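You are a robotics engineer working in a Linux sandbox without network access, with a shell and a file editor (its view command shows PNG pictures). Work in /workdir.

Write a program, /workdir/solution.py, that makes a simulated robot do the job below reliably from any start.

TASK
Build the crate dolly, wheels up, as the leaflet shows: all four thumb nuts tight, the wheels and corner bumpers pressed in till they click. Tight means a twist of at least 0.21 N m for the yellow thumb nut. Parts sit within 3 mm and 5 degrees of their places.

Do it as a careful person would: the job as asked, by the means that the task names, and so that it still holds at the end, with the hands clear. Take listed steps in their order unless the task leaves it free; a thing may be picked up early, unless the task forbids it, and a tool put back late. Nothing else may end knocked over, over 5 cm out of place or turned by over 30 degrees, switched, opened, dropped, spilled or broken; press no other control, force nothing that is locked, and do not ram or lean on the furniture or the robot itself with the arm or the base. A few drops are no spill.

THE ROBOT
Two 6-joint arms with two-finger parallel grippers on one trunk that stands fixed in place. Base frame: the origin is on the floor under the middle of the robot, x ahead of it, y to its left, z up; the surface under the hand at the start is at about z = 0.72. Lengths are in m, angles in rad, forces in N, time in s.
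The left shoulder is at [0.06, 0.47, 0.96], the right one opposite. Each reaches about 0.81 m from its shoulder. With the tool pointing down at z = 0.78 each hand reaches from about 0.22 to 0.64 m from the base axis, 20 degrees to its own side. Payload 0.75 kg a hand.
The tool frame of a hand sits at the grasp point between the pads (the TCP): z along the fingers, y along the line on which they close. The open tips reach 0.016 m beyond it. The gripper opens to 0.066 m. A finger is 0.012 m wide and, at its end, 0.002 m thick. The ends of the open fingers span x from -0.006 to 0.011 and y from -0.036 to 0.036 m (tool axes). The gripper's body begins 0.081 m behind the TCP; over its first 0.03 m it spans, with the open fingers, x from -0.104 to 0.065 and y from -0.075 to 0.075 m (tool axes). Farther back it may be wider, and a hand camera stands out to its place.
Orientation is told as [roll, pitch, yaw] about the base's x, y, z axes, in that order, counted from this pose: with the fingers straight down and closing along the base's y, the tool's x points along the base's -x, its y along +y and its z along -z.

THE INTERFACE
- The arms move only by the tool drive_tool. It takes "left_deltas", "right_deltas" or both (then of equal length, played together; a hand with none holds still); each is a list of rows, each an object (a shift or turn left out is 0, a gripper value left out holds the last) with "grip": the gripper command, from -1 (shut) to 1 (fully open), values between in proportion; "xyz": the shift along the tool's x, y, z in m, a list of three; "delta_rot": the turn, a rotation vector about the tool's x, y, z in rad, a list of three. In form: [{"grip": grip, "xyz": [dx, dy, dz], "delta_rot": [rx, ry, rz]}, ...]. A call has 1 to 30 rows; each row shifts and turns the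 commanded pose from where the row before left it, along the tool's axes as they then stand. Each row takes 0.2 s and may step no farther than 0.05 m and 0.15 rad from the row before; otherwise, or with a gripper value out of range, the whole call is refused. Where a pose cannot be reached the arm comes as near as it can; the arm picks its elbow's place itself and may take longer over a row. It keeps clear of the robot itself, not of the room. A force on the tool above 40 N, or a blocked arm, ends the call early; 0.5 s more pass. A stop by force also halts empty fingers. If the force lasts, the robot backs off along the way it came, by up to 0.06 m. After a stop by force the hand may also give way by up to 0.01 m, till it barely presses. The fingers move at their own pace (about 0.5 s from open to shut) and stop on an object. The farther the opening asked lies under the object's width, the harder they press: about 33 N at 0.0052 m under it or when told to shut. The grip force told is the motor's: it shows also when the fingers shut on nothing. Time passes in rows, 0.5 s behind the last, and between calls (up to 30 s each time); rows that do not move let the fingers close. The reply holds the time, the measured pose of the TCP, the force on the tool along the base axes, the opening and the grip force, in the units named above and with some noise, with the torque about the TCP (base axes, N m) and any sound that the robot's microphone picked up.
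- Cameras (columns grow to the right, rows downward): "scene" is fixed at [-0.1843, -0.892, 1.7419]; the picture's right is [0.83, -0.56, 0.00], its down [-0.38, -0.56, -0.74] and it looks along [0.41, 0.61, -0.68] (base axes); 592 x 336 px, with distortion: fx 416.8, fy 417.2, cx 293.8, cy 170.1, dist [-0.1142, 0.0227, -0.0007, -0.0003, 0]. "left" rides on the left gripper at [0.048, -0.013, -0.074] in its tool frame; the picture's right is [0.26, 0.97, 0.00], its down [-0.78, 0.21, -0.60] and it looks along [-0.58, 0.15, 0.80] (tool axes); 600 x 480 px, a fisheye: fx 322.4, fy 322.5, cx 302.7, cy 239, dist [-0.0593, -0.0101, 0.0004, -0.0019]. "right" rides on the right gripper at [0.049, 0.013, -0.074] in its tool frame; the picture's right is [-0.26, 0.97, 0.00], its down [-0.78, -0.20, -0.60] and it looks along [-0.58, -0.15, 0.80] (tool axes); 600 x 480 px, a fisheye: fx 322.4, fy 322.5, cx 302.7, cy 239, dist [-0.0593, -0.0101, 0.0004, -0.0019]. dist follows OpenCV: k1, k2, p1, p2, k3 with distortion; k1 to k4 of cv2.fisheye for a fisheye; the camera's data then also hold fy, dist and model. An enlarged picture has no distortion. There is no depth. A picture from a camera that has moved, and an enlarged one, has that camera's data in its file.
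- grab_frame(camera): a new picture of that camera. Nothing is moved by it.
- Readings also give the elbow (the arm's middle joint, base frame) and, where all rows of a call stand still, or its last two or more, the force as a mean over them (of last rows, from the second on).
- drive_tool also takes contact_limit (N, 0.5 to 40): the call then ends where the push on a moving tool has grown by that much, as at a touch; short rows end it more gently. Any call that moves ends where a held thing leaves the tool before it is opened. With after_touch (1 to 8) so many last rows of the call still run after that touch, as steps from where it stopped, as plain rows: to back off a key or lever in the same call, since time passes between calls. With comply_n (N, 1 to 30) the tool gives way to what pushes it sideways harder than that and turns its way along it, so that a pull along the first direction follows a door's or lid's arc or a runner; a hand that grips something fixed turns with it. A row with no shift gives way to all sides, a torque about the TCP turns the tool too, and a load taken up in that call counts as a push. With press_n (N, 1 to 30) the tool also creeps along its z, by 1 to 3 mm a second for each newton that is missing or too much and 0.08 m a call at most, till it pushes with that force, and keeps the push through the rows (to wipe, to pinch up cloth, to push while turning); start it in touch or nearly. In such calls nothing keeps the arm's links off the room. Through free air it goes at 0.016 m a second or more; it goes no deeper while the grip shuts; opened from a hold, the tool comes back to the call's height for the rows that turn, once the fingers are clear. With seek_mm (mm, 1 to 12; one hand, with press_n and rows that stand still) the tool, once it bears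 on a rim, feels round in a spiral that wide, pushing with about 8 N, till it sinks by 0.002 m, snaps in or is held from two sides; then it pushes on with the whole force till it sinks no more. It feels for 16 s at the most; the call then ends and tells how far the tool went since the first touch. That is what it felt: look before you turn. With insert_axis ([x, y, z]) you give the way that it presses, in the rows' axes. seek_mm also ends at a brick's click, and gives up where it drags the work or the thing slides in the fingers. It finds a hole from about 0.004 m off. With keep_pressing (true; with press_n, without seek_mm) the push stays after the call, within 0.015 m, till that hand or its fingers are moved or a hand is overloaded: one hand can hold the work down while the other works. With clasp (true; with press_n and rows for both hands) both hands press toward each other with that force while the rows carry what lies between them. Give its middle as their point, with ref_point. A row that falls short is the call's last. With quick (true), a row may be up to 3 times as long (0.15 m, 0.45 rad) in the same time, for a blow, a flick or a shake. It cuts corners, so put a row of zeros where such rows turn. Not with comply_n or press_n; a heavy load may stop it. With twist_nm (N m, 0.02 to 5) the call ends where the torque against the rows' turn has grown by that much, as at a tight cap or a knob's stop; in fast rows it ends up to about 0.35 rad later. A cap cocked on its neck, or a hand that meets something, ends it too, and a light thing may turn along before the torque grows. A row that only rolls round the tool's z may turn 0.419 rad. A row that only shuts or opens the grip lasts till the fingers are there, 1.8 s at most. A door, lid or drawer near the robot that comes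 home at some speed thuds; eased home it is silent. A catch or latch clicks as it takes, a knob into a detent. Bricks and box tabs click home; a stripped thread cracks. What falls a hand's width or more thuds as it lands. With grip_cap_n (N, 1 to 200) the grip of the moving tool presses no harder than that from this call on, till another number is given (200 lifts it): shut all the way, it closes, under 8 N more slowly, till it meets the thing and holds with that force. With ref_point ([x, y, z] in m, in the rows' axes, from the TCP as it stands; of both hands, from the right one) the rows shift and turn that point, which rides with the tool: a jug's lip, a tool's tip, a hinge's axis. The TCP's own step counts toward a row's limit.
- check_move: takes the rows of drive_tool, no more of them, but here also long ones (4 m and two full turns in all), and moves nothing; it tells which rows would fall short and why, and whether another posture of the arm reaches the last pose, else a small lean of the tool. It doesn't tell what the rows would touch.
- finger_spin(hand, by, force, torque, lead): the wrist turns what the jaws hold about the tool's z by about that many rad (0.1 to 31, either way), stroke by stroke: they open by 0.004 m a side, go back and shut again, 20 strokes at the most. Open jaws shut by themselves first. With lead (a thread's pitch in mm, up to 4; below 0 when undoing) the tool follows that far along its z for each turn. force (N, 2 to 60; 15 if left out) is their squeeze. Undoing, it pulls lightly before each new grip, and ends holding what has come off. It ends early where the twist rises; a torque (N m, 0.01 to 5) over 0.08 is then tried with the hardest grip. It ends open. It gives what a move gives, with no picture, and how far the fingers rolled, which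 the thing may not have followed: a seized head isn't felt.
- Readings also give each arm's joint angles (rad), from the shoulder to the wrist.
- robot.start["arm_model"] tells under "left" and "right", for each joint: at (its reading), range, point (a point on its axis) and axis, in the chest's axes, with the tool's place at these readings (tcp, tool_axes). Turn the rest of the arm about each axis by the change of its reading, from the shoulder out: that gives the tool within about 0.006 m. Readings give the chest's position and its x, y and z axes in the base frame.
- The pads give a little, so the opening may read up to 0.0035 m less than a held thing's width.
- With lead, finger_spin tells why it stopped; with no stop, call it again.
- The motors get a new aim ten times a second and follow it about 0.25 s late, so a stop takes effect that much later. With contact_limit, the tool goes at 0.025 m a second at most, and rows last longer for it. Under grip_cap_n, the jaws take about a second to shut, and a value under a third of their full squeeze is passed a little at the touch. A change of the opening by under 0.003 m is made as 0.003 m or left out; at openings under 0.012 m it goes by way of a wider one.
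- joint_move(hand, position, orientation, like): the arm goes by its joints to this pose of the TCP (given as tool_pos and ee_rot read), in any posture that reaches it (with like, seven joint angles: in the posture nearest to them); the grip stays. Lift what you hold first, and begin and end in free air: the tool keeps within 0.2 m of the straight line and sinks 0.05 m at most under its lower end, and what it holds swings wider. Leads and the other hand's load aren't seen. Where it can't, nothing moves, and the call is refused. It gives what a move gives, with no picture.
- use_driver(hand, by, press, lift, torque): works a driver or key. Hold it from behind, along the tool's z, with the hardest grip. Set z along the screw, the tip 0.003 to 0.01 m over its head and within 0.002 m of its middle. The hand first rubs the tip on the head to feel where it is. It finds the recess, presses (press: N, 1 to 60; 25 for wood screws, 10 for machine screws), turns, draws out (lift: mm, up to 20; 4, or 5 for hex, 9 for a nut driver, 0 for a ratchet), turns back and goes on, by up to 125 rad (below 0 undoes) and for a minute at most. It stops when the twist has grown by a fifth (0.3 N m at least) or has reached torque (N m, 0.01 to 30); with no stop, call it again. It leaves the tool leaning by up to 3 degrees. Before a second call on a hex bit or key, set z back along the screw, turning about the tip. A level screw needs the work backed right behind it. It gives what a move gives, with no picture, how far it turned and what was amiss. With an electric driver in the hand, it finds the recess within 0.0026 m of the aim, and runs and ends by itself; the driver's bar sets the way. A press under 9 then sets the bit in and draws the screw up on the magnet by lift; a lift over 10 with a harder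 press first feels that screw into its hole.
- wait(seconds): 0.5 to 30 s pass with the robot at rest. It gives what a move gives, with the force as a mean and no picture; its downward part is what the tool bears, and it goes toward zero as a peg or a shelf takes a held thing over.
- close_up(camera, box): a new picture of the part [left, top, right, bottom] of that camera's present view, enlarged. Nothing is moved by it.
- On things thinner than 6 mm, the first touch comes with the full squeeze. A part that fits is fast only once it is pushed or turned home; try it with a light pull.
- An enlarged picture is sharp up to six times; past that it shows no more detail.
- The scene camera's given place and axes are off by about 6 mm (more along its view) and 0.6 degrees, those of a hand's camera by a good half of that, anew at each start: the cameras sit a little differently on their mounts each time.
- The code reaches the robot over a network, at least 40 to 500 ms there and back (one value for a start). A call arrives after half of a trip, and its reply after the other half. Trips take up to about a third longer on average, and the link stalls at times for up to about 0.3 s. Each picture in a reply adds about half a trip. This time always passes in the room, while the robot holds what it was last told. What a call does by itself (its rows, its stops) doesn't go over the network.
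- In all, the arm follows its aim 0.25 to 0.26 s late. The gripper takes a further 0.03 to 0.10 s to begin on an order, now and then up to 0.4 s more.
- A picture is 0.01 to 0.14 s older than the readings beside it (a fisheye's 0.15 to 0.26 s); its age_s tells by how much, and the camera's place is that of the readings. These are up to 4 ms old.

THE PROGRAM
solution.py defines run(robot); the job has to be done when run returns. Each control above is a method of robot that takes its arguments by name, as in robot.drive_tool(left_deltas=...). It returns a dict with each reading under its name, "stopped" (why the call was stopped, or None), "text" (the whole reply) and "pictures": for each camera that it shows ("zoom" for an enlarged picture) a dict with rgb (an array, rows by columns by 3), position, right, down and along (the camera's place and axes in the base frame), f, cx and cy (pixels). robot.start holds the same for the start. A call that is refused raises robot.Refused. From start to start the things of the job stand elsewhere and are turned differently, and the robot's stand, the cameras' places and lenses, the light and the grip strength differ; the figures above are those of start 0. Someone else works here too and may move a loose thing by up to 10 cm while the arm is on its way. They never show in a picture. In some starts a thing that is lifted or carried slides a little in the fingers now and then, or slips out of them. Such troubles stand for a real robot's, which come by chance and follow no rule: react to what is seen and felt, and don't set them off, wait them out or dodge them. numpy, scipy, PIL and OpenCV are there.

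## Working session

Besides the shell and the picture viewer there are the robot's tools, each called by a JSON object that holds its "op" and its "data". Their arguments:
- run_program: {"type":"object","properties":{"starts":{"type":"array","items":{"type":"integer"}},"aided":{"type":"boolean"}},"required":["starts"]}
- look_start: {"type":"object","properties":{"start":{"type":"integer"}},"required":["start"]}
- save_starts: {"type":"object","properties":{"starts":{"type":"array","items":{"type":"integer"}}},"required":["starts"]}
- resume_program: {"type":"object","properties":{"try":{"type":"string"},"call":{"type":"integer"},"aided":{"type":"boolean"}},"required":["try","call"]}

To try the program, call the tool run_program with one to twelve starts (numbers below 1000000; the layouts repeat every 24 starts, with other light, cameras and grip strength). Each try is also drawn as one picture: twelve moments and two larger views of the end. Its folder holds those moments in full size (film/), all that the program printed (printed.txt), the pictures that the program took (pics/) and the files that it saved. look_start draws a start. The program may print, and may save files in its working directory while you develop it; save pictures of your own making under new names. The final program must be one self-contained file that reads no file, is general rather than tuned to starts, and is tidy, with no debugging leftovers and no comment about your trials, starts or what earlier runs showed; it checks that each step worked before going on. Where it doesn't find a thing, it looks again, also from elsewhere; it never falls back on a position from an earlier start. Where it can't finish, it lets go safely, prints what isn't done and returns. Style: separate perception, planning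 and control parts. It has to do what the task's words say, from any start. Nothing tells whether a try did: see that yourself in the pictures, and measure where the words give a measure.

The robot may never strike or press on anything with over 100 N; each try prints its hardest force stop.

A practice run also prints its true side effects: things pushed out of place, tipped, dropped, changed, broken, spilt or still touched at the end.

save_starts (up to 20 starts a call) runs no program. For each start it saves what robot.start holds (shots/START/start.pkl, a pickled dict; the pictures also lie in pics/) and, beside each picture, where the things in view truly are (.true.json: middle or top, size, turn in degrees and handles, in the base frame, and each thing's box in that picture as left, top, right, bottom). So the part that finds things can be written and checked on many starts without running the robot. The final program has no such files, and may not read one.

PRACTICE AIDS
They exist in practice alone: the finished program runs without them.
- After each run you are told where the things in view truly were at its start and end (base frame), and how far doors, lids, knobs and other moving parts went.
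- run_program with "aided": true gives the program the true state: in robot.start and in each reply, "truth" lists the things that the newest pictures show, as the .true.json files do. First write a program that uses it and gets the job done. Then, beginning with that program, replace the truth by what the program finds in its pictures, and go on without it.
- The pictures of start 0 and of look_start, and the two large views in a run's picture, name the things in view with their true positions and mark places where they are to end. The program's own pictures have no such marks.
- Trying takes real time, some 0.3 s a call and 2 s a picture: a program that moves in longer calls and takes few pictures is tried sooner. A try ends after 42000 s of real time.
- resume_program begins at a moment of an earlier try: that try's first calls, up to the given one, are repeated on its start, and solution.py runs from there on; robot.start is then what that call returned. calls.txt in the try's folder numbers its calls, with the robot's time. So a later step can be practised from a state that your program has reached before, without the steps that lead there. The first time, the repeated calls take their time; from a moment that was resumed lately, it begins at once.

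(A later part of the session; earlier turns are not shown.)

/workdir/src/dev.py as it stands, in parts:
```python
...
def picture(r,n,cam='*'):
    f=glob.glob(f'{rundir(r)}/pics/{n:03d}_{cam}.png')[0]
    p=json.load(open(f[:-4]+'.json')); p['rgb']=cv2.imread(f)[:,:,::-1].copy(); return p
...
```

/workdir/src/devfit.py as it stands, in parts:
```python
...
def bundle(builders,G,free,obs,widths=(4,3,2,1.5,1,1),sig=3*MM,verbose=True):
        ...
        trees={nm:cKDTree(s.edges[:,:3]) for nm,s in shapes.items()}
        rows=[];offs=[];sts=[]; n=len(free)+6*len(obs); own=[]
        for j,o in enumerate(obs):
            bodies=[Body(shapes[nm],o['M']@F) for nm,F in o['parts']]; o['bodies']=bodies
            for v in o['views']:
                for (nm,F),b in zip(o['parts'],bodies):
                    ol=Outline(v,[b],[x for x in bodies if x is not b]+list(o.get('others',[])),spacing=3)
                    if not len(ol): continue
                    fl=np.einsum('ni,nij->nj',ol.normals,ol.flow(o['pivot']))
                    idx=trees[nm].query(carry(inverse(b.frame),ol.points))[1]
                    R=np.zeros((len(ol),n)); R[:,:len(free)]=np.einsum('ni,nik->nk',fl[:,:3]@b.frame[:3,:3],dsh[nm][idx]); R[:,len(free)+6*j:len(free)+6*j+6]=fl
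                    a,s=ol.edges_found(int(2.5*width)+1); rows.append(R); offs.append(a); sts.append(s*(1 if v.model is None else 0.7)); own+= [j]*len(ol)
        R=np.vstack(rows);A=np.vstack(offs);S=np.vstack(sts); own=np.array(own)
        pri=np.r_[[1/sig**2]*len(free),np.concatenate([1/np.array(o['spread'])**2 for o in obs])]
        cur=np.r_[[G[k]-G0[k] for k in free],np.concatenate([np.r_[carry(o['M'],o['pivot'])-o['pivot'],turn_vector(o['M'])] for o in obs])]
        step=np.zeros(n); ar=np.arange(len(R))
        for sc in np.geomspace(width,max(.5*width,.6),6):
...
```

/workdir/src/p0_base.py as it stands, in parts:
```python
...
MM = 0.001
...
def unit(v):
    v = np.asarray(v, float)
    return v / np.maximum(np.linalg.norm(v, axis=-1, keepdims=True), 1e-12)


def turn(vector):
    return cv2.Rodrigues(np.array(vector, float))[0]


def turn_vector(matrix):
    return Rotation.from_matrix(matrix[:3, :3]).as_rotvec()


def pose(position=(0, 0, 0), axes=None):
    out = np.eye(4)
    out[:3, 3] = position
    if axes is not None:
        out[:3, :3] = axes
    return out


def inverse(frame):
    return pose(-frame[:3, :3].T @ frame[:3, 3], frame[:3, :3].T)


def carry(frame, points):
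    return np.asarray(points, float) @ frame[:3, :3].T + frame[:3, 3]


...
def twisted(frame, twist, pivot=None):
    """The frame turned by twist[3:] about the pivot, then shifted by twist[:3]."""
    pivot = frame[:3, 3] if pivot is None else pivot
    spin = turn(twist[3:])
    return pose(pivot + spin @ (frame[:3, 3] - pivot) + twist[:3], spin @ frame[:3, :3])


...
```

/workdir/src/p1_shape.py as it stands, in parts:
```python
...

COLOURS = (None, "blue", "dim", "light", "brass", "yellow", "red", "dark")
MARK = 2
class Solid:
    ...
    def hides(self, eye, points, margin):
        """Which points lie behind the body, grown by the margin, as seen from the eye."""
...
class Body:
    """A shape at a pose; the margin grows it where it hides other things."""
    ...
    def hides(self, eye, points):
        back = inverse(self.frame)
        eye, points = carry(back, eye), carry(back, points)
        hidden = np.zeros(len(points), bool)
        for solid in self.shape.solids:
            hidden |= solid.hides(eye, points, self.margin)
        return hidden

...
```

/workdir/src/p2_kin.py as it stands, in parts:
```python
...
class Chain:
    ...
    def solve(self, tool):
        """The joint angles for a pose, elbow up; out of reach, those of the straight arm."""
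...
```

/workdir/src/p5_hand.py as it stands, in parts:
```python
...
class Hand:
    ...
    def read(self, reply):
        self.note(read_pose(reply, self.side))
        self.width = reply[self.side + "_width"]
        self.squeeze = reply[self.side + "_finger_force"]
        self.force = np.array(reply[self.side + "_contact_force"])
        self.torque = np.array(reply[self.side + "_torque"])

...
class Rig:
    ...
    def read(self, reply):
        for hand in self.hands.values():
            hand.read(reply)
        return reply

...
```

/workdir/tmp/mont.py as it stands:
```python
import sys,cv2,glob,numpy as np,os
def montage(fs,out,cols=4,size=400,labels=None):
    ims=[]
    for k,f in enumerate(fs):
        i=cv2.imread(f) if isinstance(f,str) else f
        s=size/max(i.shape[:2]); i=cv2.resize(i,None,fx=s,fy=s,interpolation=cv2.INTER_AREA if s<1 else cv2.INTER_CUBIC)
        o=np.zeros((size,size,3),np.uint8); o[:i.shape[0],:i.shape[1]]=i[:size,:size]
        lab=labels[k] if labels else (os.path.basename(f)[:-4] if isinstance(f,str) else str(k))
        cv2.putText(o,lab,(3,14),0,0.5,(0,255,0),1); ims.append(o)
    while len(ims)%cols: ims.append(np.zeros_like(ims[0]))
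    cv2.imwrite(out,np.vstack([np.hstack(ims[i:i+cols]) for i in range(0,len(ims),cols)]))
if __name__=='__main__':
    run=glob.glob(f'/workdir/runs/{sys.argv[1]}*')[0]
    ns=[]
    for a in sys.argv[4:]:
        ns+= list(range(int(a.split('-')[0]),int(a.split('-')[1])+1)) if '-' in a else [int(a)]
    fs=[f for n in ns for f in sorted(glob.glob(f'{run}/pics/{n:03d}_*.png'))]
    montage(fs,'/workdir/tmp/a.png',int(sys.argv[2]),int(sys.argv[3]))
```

View /workdir/tmp/a.png

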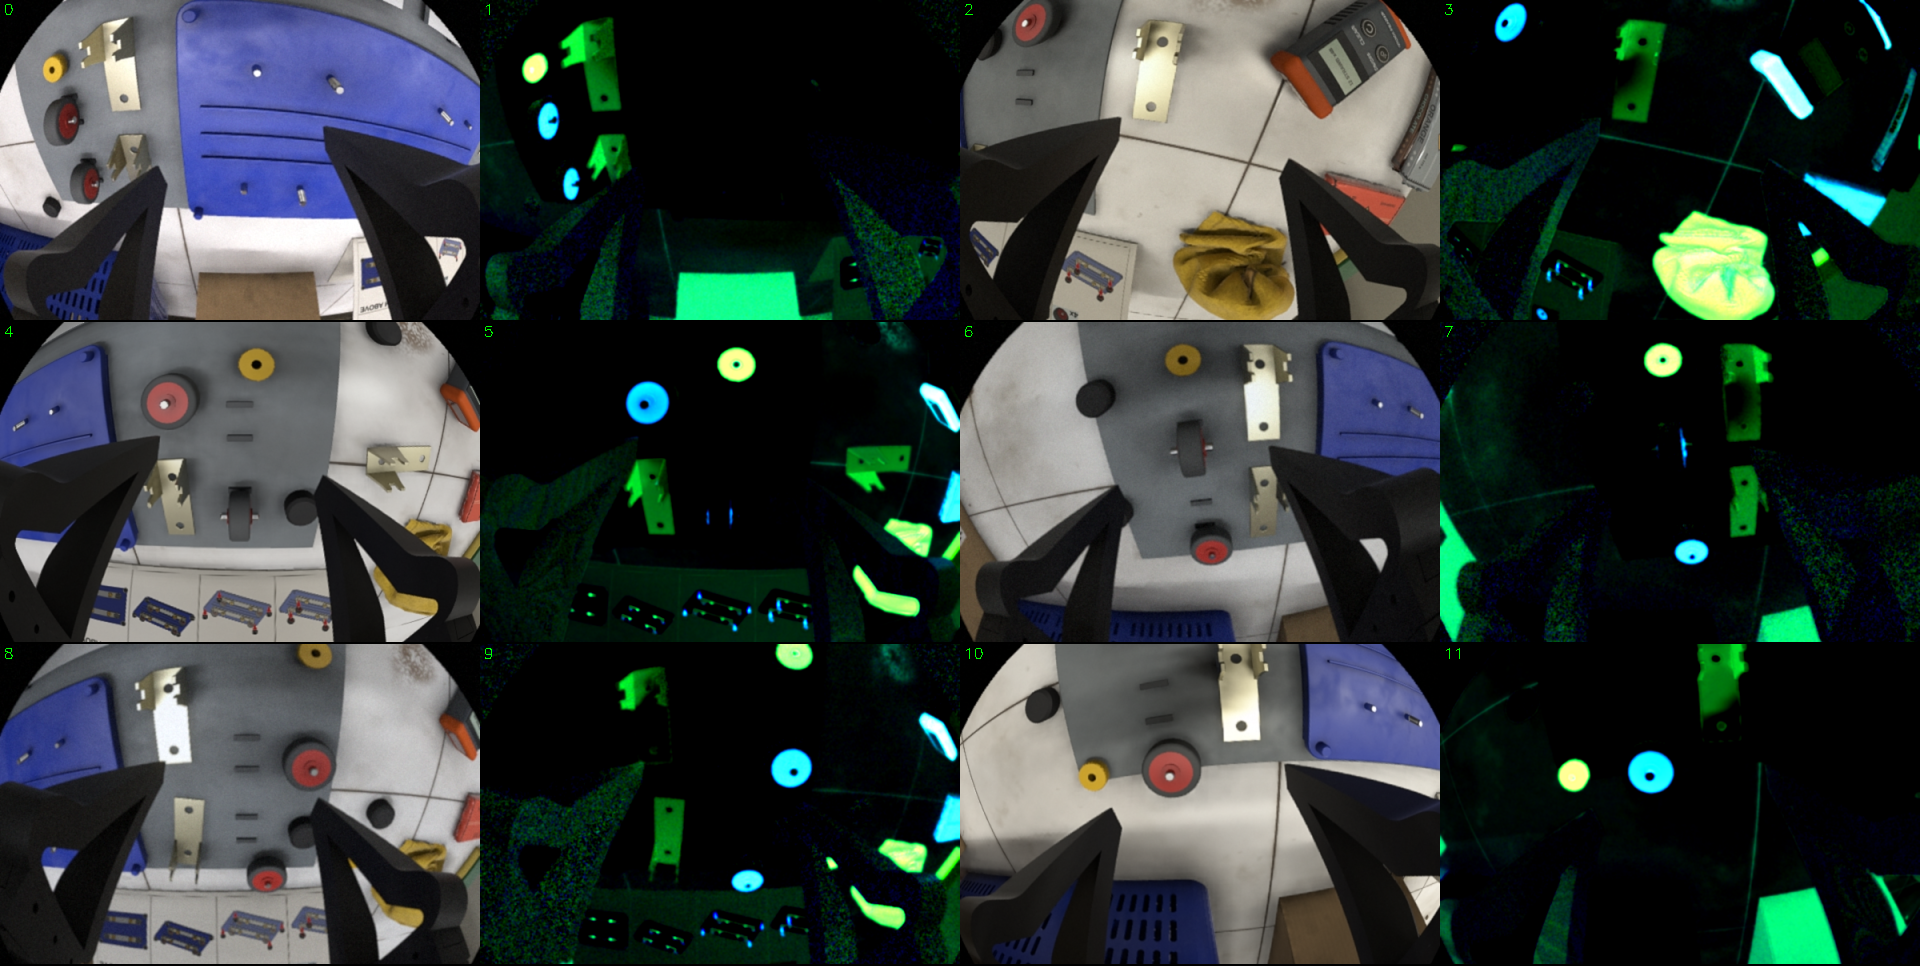

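```bash
cd /workdir && python3 - <<'E'
p='/workdir/src/p1_shape.py'; s=open(p).read()
s=s.replace('COLOURS = (None, "blue", "dim", "light", "brass", "yellow", "red", "dark")','COLOURS = (None, "blue", "light", "dark", "brass", "yellow", "red")')
open(p,'w').write(s)
E
cat > src/p3_view.py <<'E'
from p0_base import *
from p1_shape import *
# ======================================================================
# Perception: pictures, and fitting shapes to their edges
# ======================================================================

COLOUR_TRUST = np.array([0, 0.9, 0.6, 0.7, 0.4, 0.8, 0.8])


def ramp(value, low, high):
    return np.clip((value - low) / (high - low), 0, 1)


def edge_strength(gradient):
    """0 for the grain of a picture, towards 1 for a plain edge."""
    square = np.maximum(gradient - 0.006, 0) ** 2
    return square / (square + 0.022 ** 2)


class View:
    """One picture with its lens and the pose of its camera."""

    BINS = 8

    def __init__(self, picture):
        self.rgb = np.asarray(picture["rgb"])
        self.height, self.width = self.rgb.shape[:2]
        self.model = picture.get("model") if picture.get("dist") is not None else None
        self.dist = picture.get("dist")
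        self.focal = np.array([picture["f"], picture.get("fy", picture["f"])], float)
        self.centre = np.array([picture["cx"], picture["cy"]], float)
        axes = np.array([picture["right"], picture["down"], picture["along"]], float).T
        self.frame = pose(picture["position"], Rotation.from_matrix(axes).as_matrix())
        self.blockers = []
        self.tone = cv2.GaussianBlur(np.log(self.rgb.astype(np.float32) + 20), (0, 0), 0.8)
        self._cache = {}

    @property
    def eye(self):
        return self.frame[:3, 3]

    def project(self, points):
        local = (np.asarray(points, float) - self.eye) @ self.frame[:3, :3]
        if self.model == "fisheye":
            off_axis = np.maximum(np.hypot(local[..., 0], local[..., 1]), 1e-9)
            angle = np.minimum(np.arctan2(off_axis, local[..., 2]), 1.5)
            flat = local[..., :2] * (self._fisheye(angle) / off_axis)[..., None]
        else:
            flat = local[..., :2] / np.maximum(local[..., 2:], 1e-4)
            if self.model:
                flat = self._radial(flat)
        return flat * self.focal + self.centre

    def _fisheye(self, angle):
        k1, k2, k3, k4 = self.dist
        square = angle * angle
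        return angle * (1 + square * (k1 + square * (k2 + square * (k3 + square * k4))))

    def _radial(self, flat):
        k1, k2, p1, p2, k3 = self.dist
        x, y = flat[..., 0], flat[..., 1]
        square = np.minimum(x * x + y * y, 1.5)
        gain = 1 + square * (k1 + square * (k2 + square * k3))
        return np.stack([x * gain + 2 * p1 * x * y + p2 * (square + 2 * x * x),
                         y * gain + 2 * p2 * x * y + p1 * (square + 2 * y * y)], -1)

    def contains(self, pixels, border=3):
        inside = ((pixels[..., 0] > border) & (pixels[..., 0] < self.width - 1 - border)
                  & (pixels[..., 1] > border) & (pixels[..., 1] < self.height - 1 - border))
        if self.model == "fisheye":
            inside &= np.linalg.norm(pixels - self.centre, axis=-1) < 0.49 * self.width
        return inside

    def sees(self, points, bodies=()):
        seen = self.contains(self.project(points))
        for body in (*self.blockers, *bodies):
            if seen.any():
                seen[seen] = ~body.hides(self.eye, points[seen])
        return seen

    def sample(self, image, pixels):
        """The image's values at a table of pixels."""
        return cv2.remap(image, np.asarray(pixels, np.float32), None, cv2.INTER_LINEAR,
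                         borderMode=cv2.BORDER_REPLICATE)

    def cached(self, key, make):
        if key not in self._cache:
            self._cache[key] = make()
        return self._cache[key]

    def chroma(self):
        """Yellowness and redness, with the light's colour cast taken out."""
        red, green, blue = cv2.split(self.tone)
        yellowness, redness = (red + green) / 2 - blue, red - green
        grey = (np.abs(yellowness) < 0.18) & (np.abs(redness) < 0.18) & (green > 4.5) & (self.rgb.max(2) < 250)
        if grey.sum() > 2000:
            yellowness -= np.median(yellowness[grey][::7])
            redness -= np.median(redness[grey][::7])
        return yellowness, redness

    def colour(self, name):
        """A picture that steps by about 1 between a thing of this colour and what is round it."""
        def make():
            if name in ("light", "dark"):
                return self.tone.mean(2) * (3.0 if name == "light" else -3.0)
            yellowness, redness = self.cached("chroma", self.chroma)
            if name == "blue":
                return ramp(-yellowness, 0.12, 0.38)
            if name == "red":
                return ramp(redness, 0.25, 0.5)
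            if name == "yellow":
                return ramp(yellowness, 0.35, 0.65) * ramp(redness, 0.55, 0.4)
            return (ramp(yellowness, 0.07, 0.15) * ramp(yellowness, 0.65, 0.5) * ramp(redness, 0.2, 0.1)
                    * ramp(self.tone[..., 1], 3.9, 4.2))
        return self.cached(name, make)

    def edge_maps(self, blur):
        """How near each pixel is to an edge, for each direction of its normal; coarser with more blur."""
        def sharp():
            dx = cv2.Sobel(self.tone, cv2.CV_32F, 1, 0, scale=1 / 8)
            dy = cv2.Sobel(self.tone, cv2.CV_32F, 0, 1, scale=1 / 8)
            xx, xy, yy = (cv2.transform(product, np.full((1, 3), 1 / 3)) for product in (dx * dx, dx * dy, dy * dy))
            spread = np.hypot(xx - yy, 2 * xy) + 1e-12
            size = np.sqrt(spread)
            strength = edge_strength(size) * (size > 0.75 * cv2.dilate(size, np.ones((3, 3), np.uint8)))
            cosine, sine = (xx - yy) / spread, 2 * xy / spread
            return [(255 * strength * np.clip(2 * math.cos(a) * cosine + 2 * math.sin(a) * sine - 1, 0, 1))
                    .astype(np.uint8) for a in np.arange(self.BINS) * 2 * math.pi / self.BINS]

        def make():
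            step = max(1, blur // 4)
            box = np.ones((2 * (blur // 2) + 1,) * 2, np.uint8)
            maps = np.array([cv2.GaussianBlur(cv2.dilate(m, box)[::step, ::step], (0, 0), 0.6 * blur / step)
                             for m in self.cached("edges", sharp)])
            maps[:, [0, -1], :] = maps[:, :, [0, -1]] = 0
            return maps
        return self.cached(("edges", blur), make)


class Outline:
    """The edge points of some bodies that a view shows, spread evenly over the picture."""

    def __init__(self, view, bodies, others=(), spacing=4.0):
        self.view = view
        pieces = []
        for body in bodies:
            points, tangents, outward, colours, weights = body.shape.outline(carry(inverse(body.frame), view.eye))
            axes = body.frame[:3, :3].T
            pieces.append((carry(body.frame, points), tangents @ axes, outward @ axes, colours, weights * body.weight))
        points, tangents, outward, colours, weights = (np.concatenate(piece) for piece in zip(*pieces))
        pixels = view.project(points)
        keep = view.contains(pixels) & (np.abs((tangents * unit(points - view.eye)).sum(1)) < 0.968)
        keep = np.flatnonzero(keep)
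        keep = keep[view.sees(points[keep], (*bodies, *others))]
        keep = keep[np.unique((pixels[keep] // spacing).astype(int) @ (1, 4096), return_index=True)[1]]
        self.points, self.pixels, self.colours, self.weights = points[keep], pixels[keep], colours[keep], weights[keep]
        along, out = (view.project(self.points + 0.1 * MM * way[keep]) - self.pixels for way in (tangents, outward))
        normals = unit(along)[:, ::-1] * (1, -1)
        self.normals = normals * np.where((normals * out).sum(1) < 0, -1, 1)[:, None]

    def __len__(self):
        return len(self.points)

    def thin_out(self, count, random):
        """Keep so many points, the weighty ones rather, which then all count the same."""
        chances = np.cumsum(self.weights)
        keep = np.searchsorted(chances, (np.arange(count) + random.random()) / count * chances[-1])
        keep, repeats = np.unique(keep, return_counts=True)
        self.points, self.pixels, self.normals = self.points[keep], self.pixels[keep], self.normals[keep]
        self.colours, self.weights = self.colours[keep], repeats / count

    def flow(self, pivot):
        """Pixels moved by each point per unit of twist about the pivot: (points, 2, 6)."""
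        step = 0.05 * MM
        shift = np.stack([self.view.project(self.points + step * axis) - self.pixels for axis in np.eye(3)], -1) / step
        return np.concatenate([shift, np.cross((self.points - pivot)[:, None, :], shift)], -1)

    def colour_steps(self, pixels, gap):
        """For a row of pixels for each point: how well the colours to both sides suit its edge."""
        factors = np.ones(pixels.shape[:2], np.float32)
        for index in np.unique(self.colours[self.colours > 0]):
            own = self.colours == index
            image, side = self.view.colour(COLOURS[index]), gap * self.normals[own, None, :]
            step = self.view.sample(image, pixels[own] - side) - self.view.sample(image, pixels[own] + side)
            factors[own] = 1 - COLOUR_TRUST[index] * ramp(step, 0.6, 0.1)
        return factors

    def scores(self, shifts, blur):
        """How well the outline lies on edges, for each column of a table of shifts of its points."""
        maps, step = self.view.edge_maps(blur), max(1, blur // 4)
        pixels = self.pixels[:, None, :].astype(np.float32) + shifts
        columns = np.clip(pixels[..., 0] / step + 0.5, 0, maps.shape[2] - 1).astype(np.int32)
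        rows = np.clip(pixels[..., 1] / step + 0.5, 0, maps.shape[1] - 1).astype(np.int32)
        bins = np.round(np.arctan2(self.normals[:, 1], self.normals[:, 0]) / math.pi * View.BINS).astype(int)
        near = maps[bins[:, None] % View.BINS, rows, columns] * self.colour_steps(pixels, 1.5 + 0.7 * blur)
        return self.weights @ near / (255 * self.weights.sum())

    def edges_found(self, reach):
        """Offsets and strengths of the picture's edges along each point's normal."""
        steps = np.arange(-reach - 2, reach + 3, dtype=float)
        across = self.pixels[:, None, :] + steps[None, :, None] * self.normals[:, None, :]
        along = self.normals[:, None, ::-1] * (1, -1)
        left, middle, right = (self.view.sample(self.view.tone, across + k * along) for k in (-1.3, 0, 1.3))
        profile = (left + middle + right) / 3
        normal = np.sqrt(((profile[:, 2:] - profile[:, :-2]) ** 2).mean(2)) / 2
        sideways = np.sqrt(((right - left) ** 2).mean(2))[:, 2:-2] / 2.6
        before, here, after = normal[:, :-2], normal[:, 1:-1], normal[:, 2:]
        peak = (here >= before) & (here > after) & (sideways < 0.6 * here)
        offsets = steps[2:-2] + 0.5 * (before - after) / np.minimum(before - 2 * here + after, -1e-9)
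        strengths = edge_strength(here) * self.colour_steps(across[:, 2:-2], 2.5)
        return np.where(peak, offsets, 0), np.where(peak, strengths, 0)


class Fit:
    """A fitted twist about a pivot, the share of the outline that bears it out, and what the edges tell."""

    def __init__(self, pivot, twist):
        self.pivot, self.twist = pivot, twist
        self.support, self.count = 0.0, 0
        self.information, self.evidence = np.zeros((6, 6)), np.zeros(6)

    @property
    def motion(self):
        return twisted(np.eye(4), self.twist, self.pivot)


def moved_bodies(bodies, motion):
    return [Body(b.shape, motion @ b.frame, b.margin, b.weight) for b in bodies]


def search_motion(view, bodies, others, pivot, spread, keep=3):
    """Twists that bring the outlines roughly onto edges, best first: a shrinking random search."""
    random = np.random.default_rng(0)
    outline = Outline(view, bodies, others, spacing=5.0)
    if len(outline) < 5:
        return [np.zeros(6)]
    outline.thin_out(240, random)
    flow = (outline.flow(pivot) @ spread).astype(np.float32)
    gains, modes = np.linalg.eigh(np.einsum("n,nij,nik->jk", outline.weights, flow, flow))
    gains = np.sqrt(np.maximum(gains, 1e-9))

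    def score(trials, blur):
        shifts = (flow @ trials.T.astype(np.float32)).transpose(0, 2, 1)
        return outline.scores(shifts, blur) - 0.004 * (trials * trials).sum(1)

    def distinct(trials, scores, apart, count):
        scaled, chosen = trials @ modes * gains, []
        while len(chosen) < count and scores.max() > -np.inf:
            chosen.append(scores.argmax())
            scores[np.linalg.norm(scaled - scaled[chosen[-1]], axis=1) < apart] = -np.inf
        return trials[chosen]

    blurs = [b for b in (16, 8, 4) if b < 0.8 * gains.max()] + [2]
    trials = np.vstack([np.zeros(6), 1.2 * random.standard_normal((600 * len(blurs), 6))])
    for blur in blurs:
        trials = distinct(trials, score(trials, blur), blur, 12)
        for size in (1.0, 0.7, 0.4):
            steps = random.standard_normal((len(trials), 32, 6)) * np.minimum(size * blur / gains, 0.6)
            steps[:, 0] = 0
            near = trials[:, None] + steps @ modes.T
            best = score(near.reshape(-1, 6), blur).reshape(len(trials), -1).argmax(1)
            trials = near[np.arange(len(trials)), best]
    return list(distinct(trials, score(trials, 2), 3, keep) @ spread.T)


def refine_motion(view, bodies, others, pivot, spread, twist, widths=(4.0, 2.0, 1.0)):
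    """Least squares on the nearest edges, with the spread as the prior."""
    prior = np.linalg.inv(spread @ spread.T)
    fit = Fit(pivot, twist)
    for width in widths:
        outline = Outline(view, moved_bodies(bodies, fit.motion), others)
        if len(outline) < 5:
            return Fit(pivot, twist)
        rates = np.einsum("ni,nij->nj", outline.normals, outline.flow(pivot + fit.twist[:3]))
        offsets, strengths = outline.edges_found(int(2.5 * width) + 1)
        rows, step = np.arange(len(rates)), np.zeros(6)
        for scale in np.geomspace(width, max(0.5 * width, 0.7), 5):
            misses = offsets - (rates @ step)[:, None]
            weights = strengths / (1 + (misses / (1.5 * scale)) ** 2) ** 2
            best = weights.argmax(1)
            weight, miss = weights[rows, best] * outline.weights, misses[rows, best]
            weighted = rates * weight[:, None] / (1.5 * scale) ** 2
            fit.information = weighted.T @ rates
            step = step + np.linalg.solve(prior + fit.information, weighted.T @ miss - prior @ (fit.twist + step))
        fit.twist = np.r_[fit.twist[:3] + step[:3], turn_vector(turn(step[3:]) @ turn(fit.twist[3:]))]
        fit.evidence = (prior + fit.information) @ fit.twist
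        fit.support, fit.count = float(weight.sum() / outline.weights.sum()), len(weight)
    return fit


def fit_bodies(view, bodies, pivot, spread, others=(), search=True):
    """The rigid motion of the bodies that lays their outlines on the edges in the view."""
    spread = np.diag(spread) if np.ndim(spread) == 1 else spread
    starts = [np.zeros(6), *(search_motion(view, bodies, others, pivot, spread) if search else [])]
    fits = [refine_motion(view, bodies, others, pivot, spread, twist) for twist in starts]
    return max(fits, key=lambda fit: fit.support - 0.004 * np.square(np.linalg.solve(spread, fit.twist)).sum())
E
python3 tmp/mont.py 016_start0 3 640 104 108 110 115 149 154; cat runs/016_start0/calls.txt | sed -n '100,120p' | tr '\n' ';'; ls runs/016_start0/pics/*.png | tr '\n' ' ' | sed 's#runs/016_start0/pics/##g' | cut -c1-700
```

```text
100 165.5 s drive_tool;101 165.6 s grab_frame;102 167.7 s drive_tool;103 168.8 s drive_tool;104 171.0 s drive_tool;105 171.2 s grab_frame;106 173.1 s drive_tool;107 173.2 s grab_frame;108 174.5 s drive_tool;109 176.1 s drive_tool;110 177.2 s drive_tool;111 180.1 s drive_tool;112 185.3 s drive_tool;113 187.2 s drive_tool;114 189.1 s drive_tool;115 191.2 s drive_tool;116 192.2 s drive_tool;117 192.4 s grab_frame;118 193.7 s drive_tool;119 193.8 s grab_frame;120 194.3 s grab_frame;000_left.png 000_right.png 000_scene.png 004_right.png 005_right.png 007_right.png 010_right.png 014_left.png 015_left.png 017_left.png 020_left.png 024_right.png 030_right.png 035_right.png 037_right.png 043_right.png 062_right.png 067_left.png 073_left.png 080_left.png 083_left.png 091_left.png 104_left.png 108_left.png 110_left.png 115_right.png 117_right.png 122_left.png 124_left.png 129_right.png 131_right.png 143_left.png 145_right.png 146_scene.png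 149_left.png 154_left.png 157_left.png 164_right.png 166_right.png 180_left.png 182_right.png 183_scene.png 186_left.png 188_left.png 193_right.png 196_right.png 206_left.png 208_right.png 209_scene.png 
```

View /workdir/tmp/a.png

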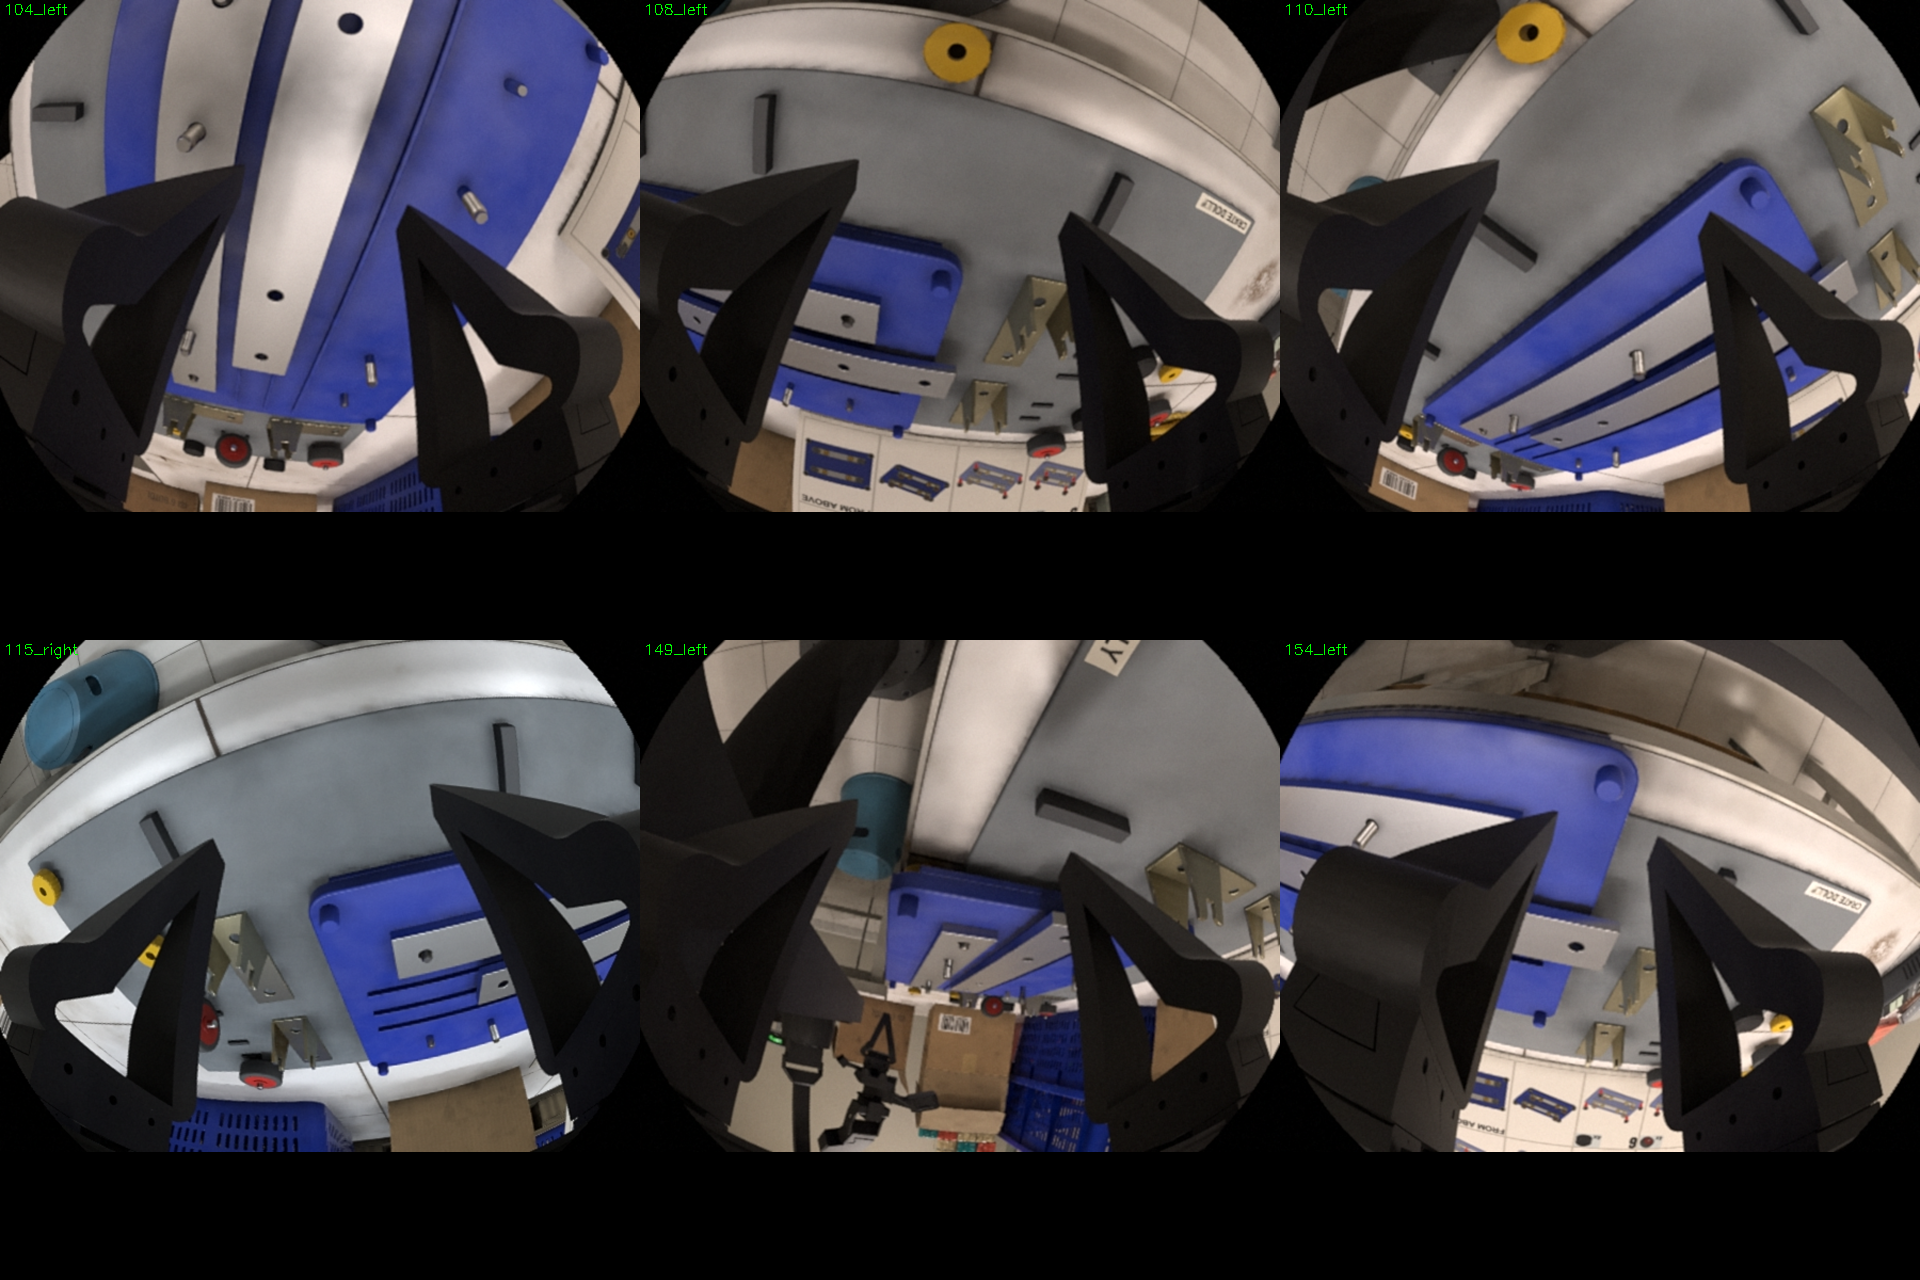

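```bash
cd /workdir && python3 - <<'E'
import cv2,numpy as np
def crop(f,b,s=4):
    i=cv2.imread('runs/016_start0/pics/'+f)[b[1]:b[3],b[0]:b[2]]; i=(255*(i/255.)**.55).astype(np.uint8); return cv2.resize(i,None,fx=s,fy=s,interpolation=cv2.INTER_CUBIC)
cv2.imwrite('tmp/a.png',np.vstack([np.hstack([crop('149_left.png',(215,190,415,300)),crop('108_left.png',(150,190,350,300))]),np.hstack([crop('115_right.png',(270,175,470,285)),crop('110_left.png',(300,130,500,240))])]))
E
```

```text
(no output)
```

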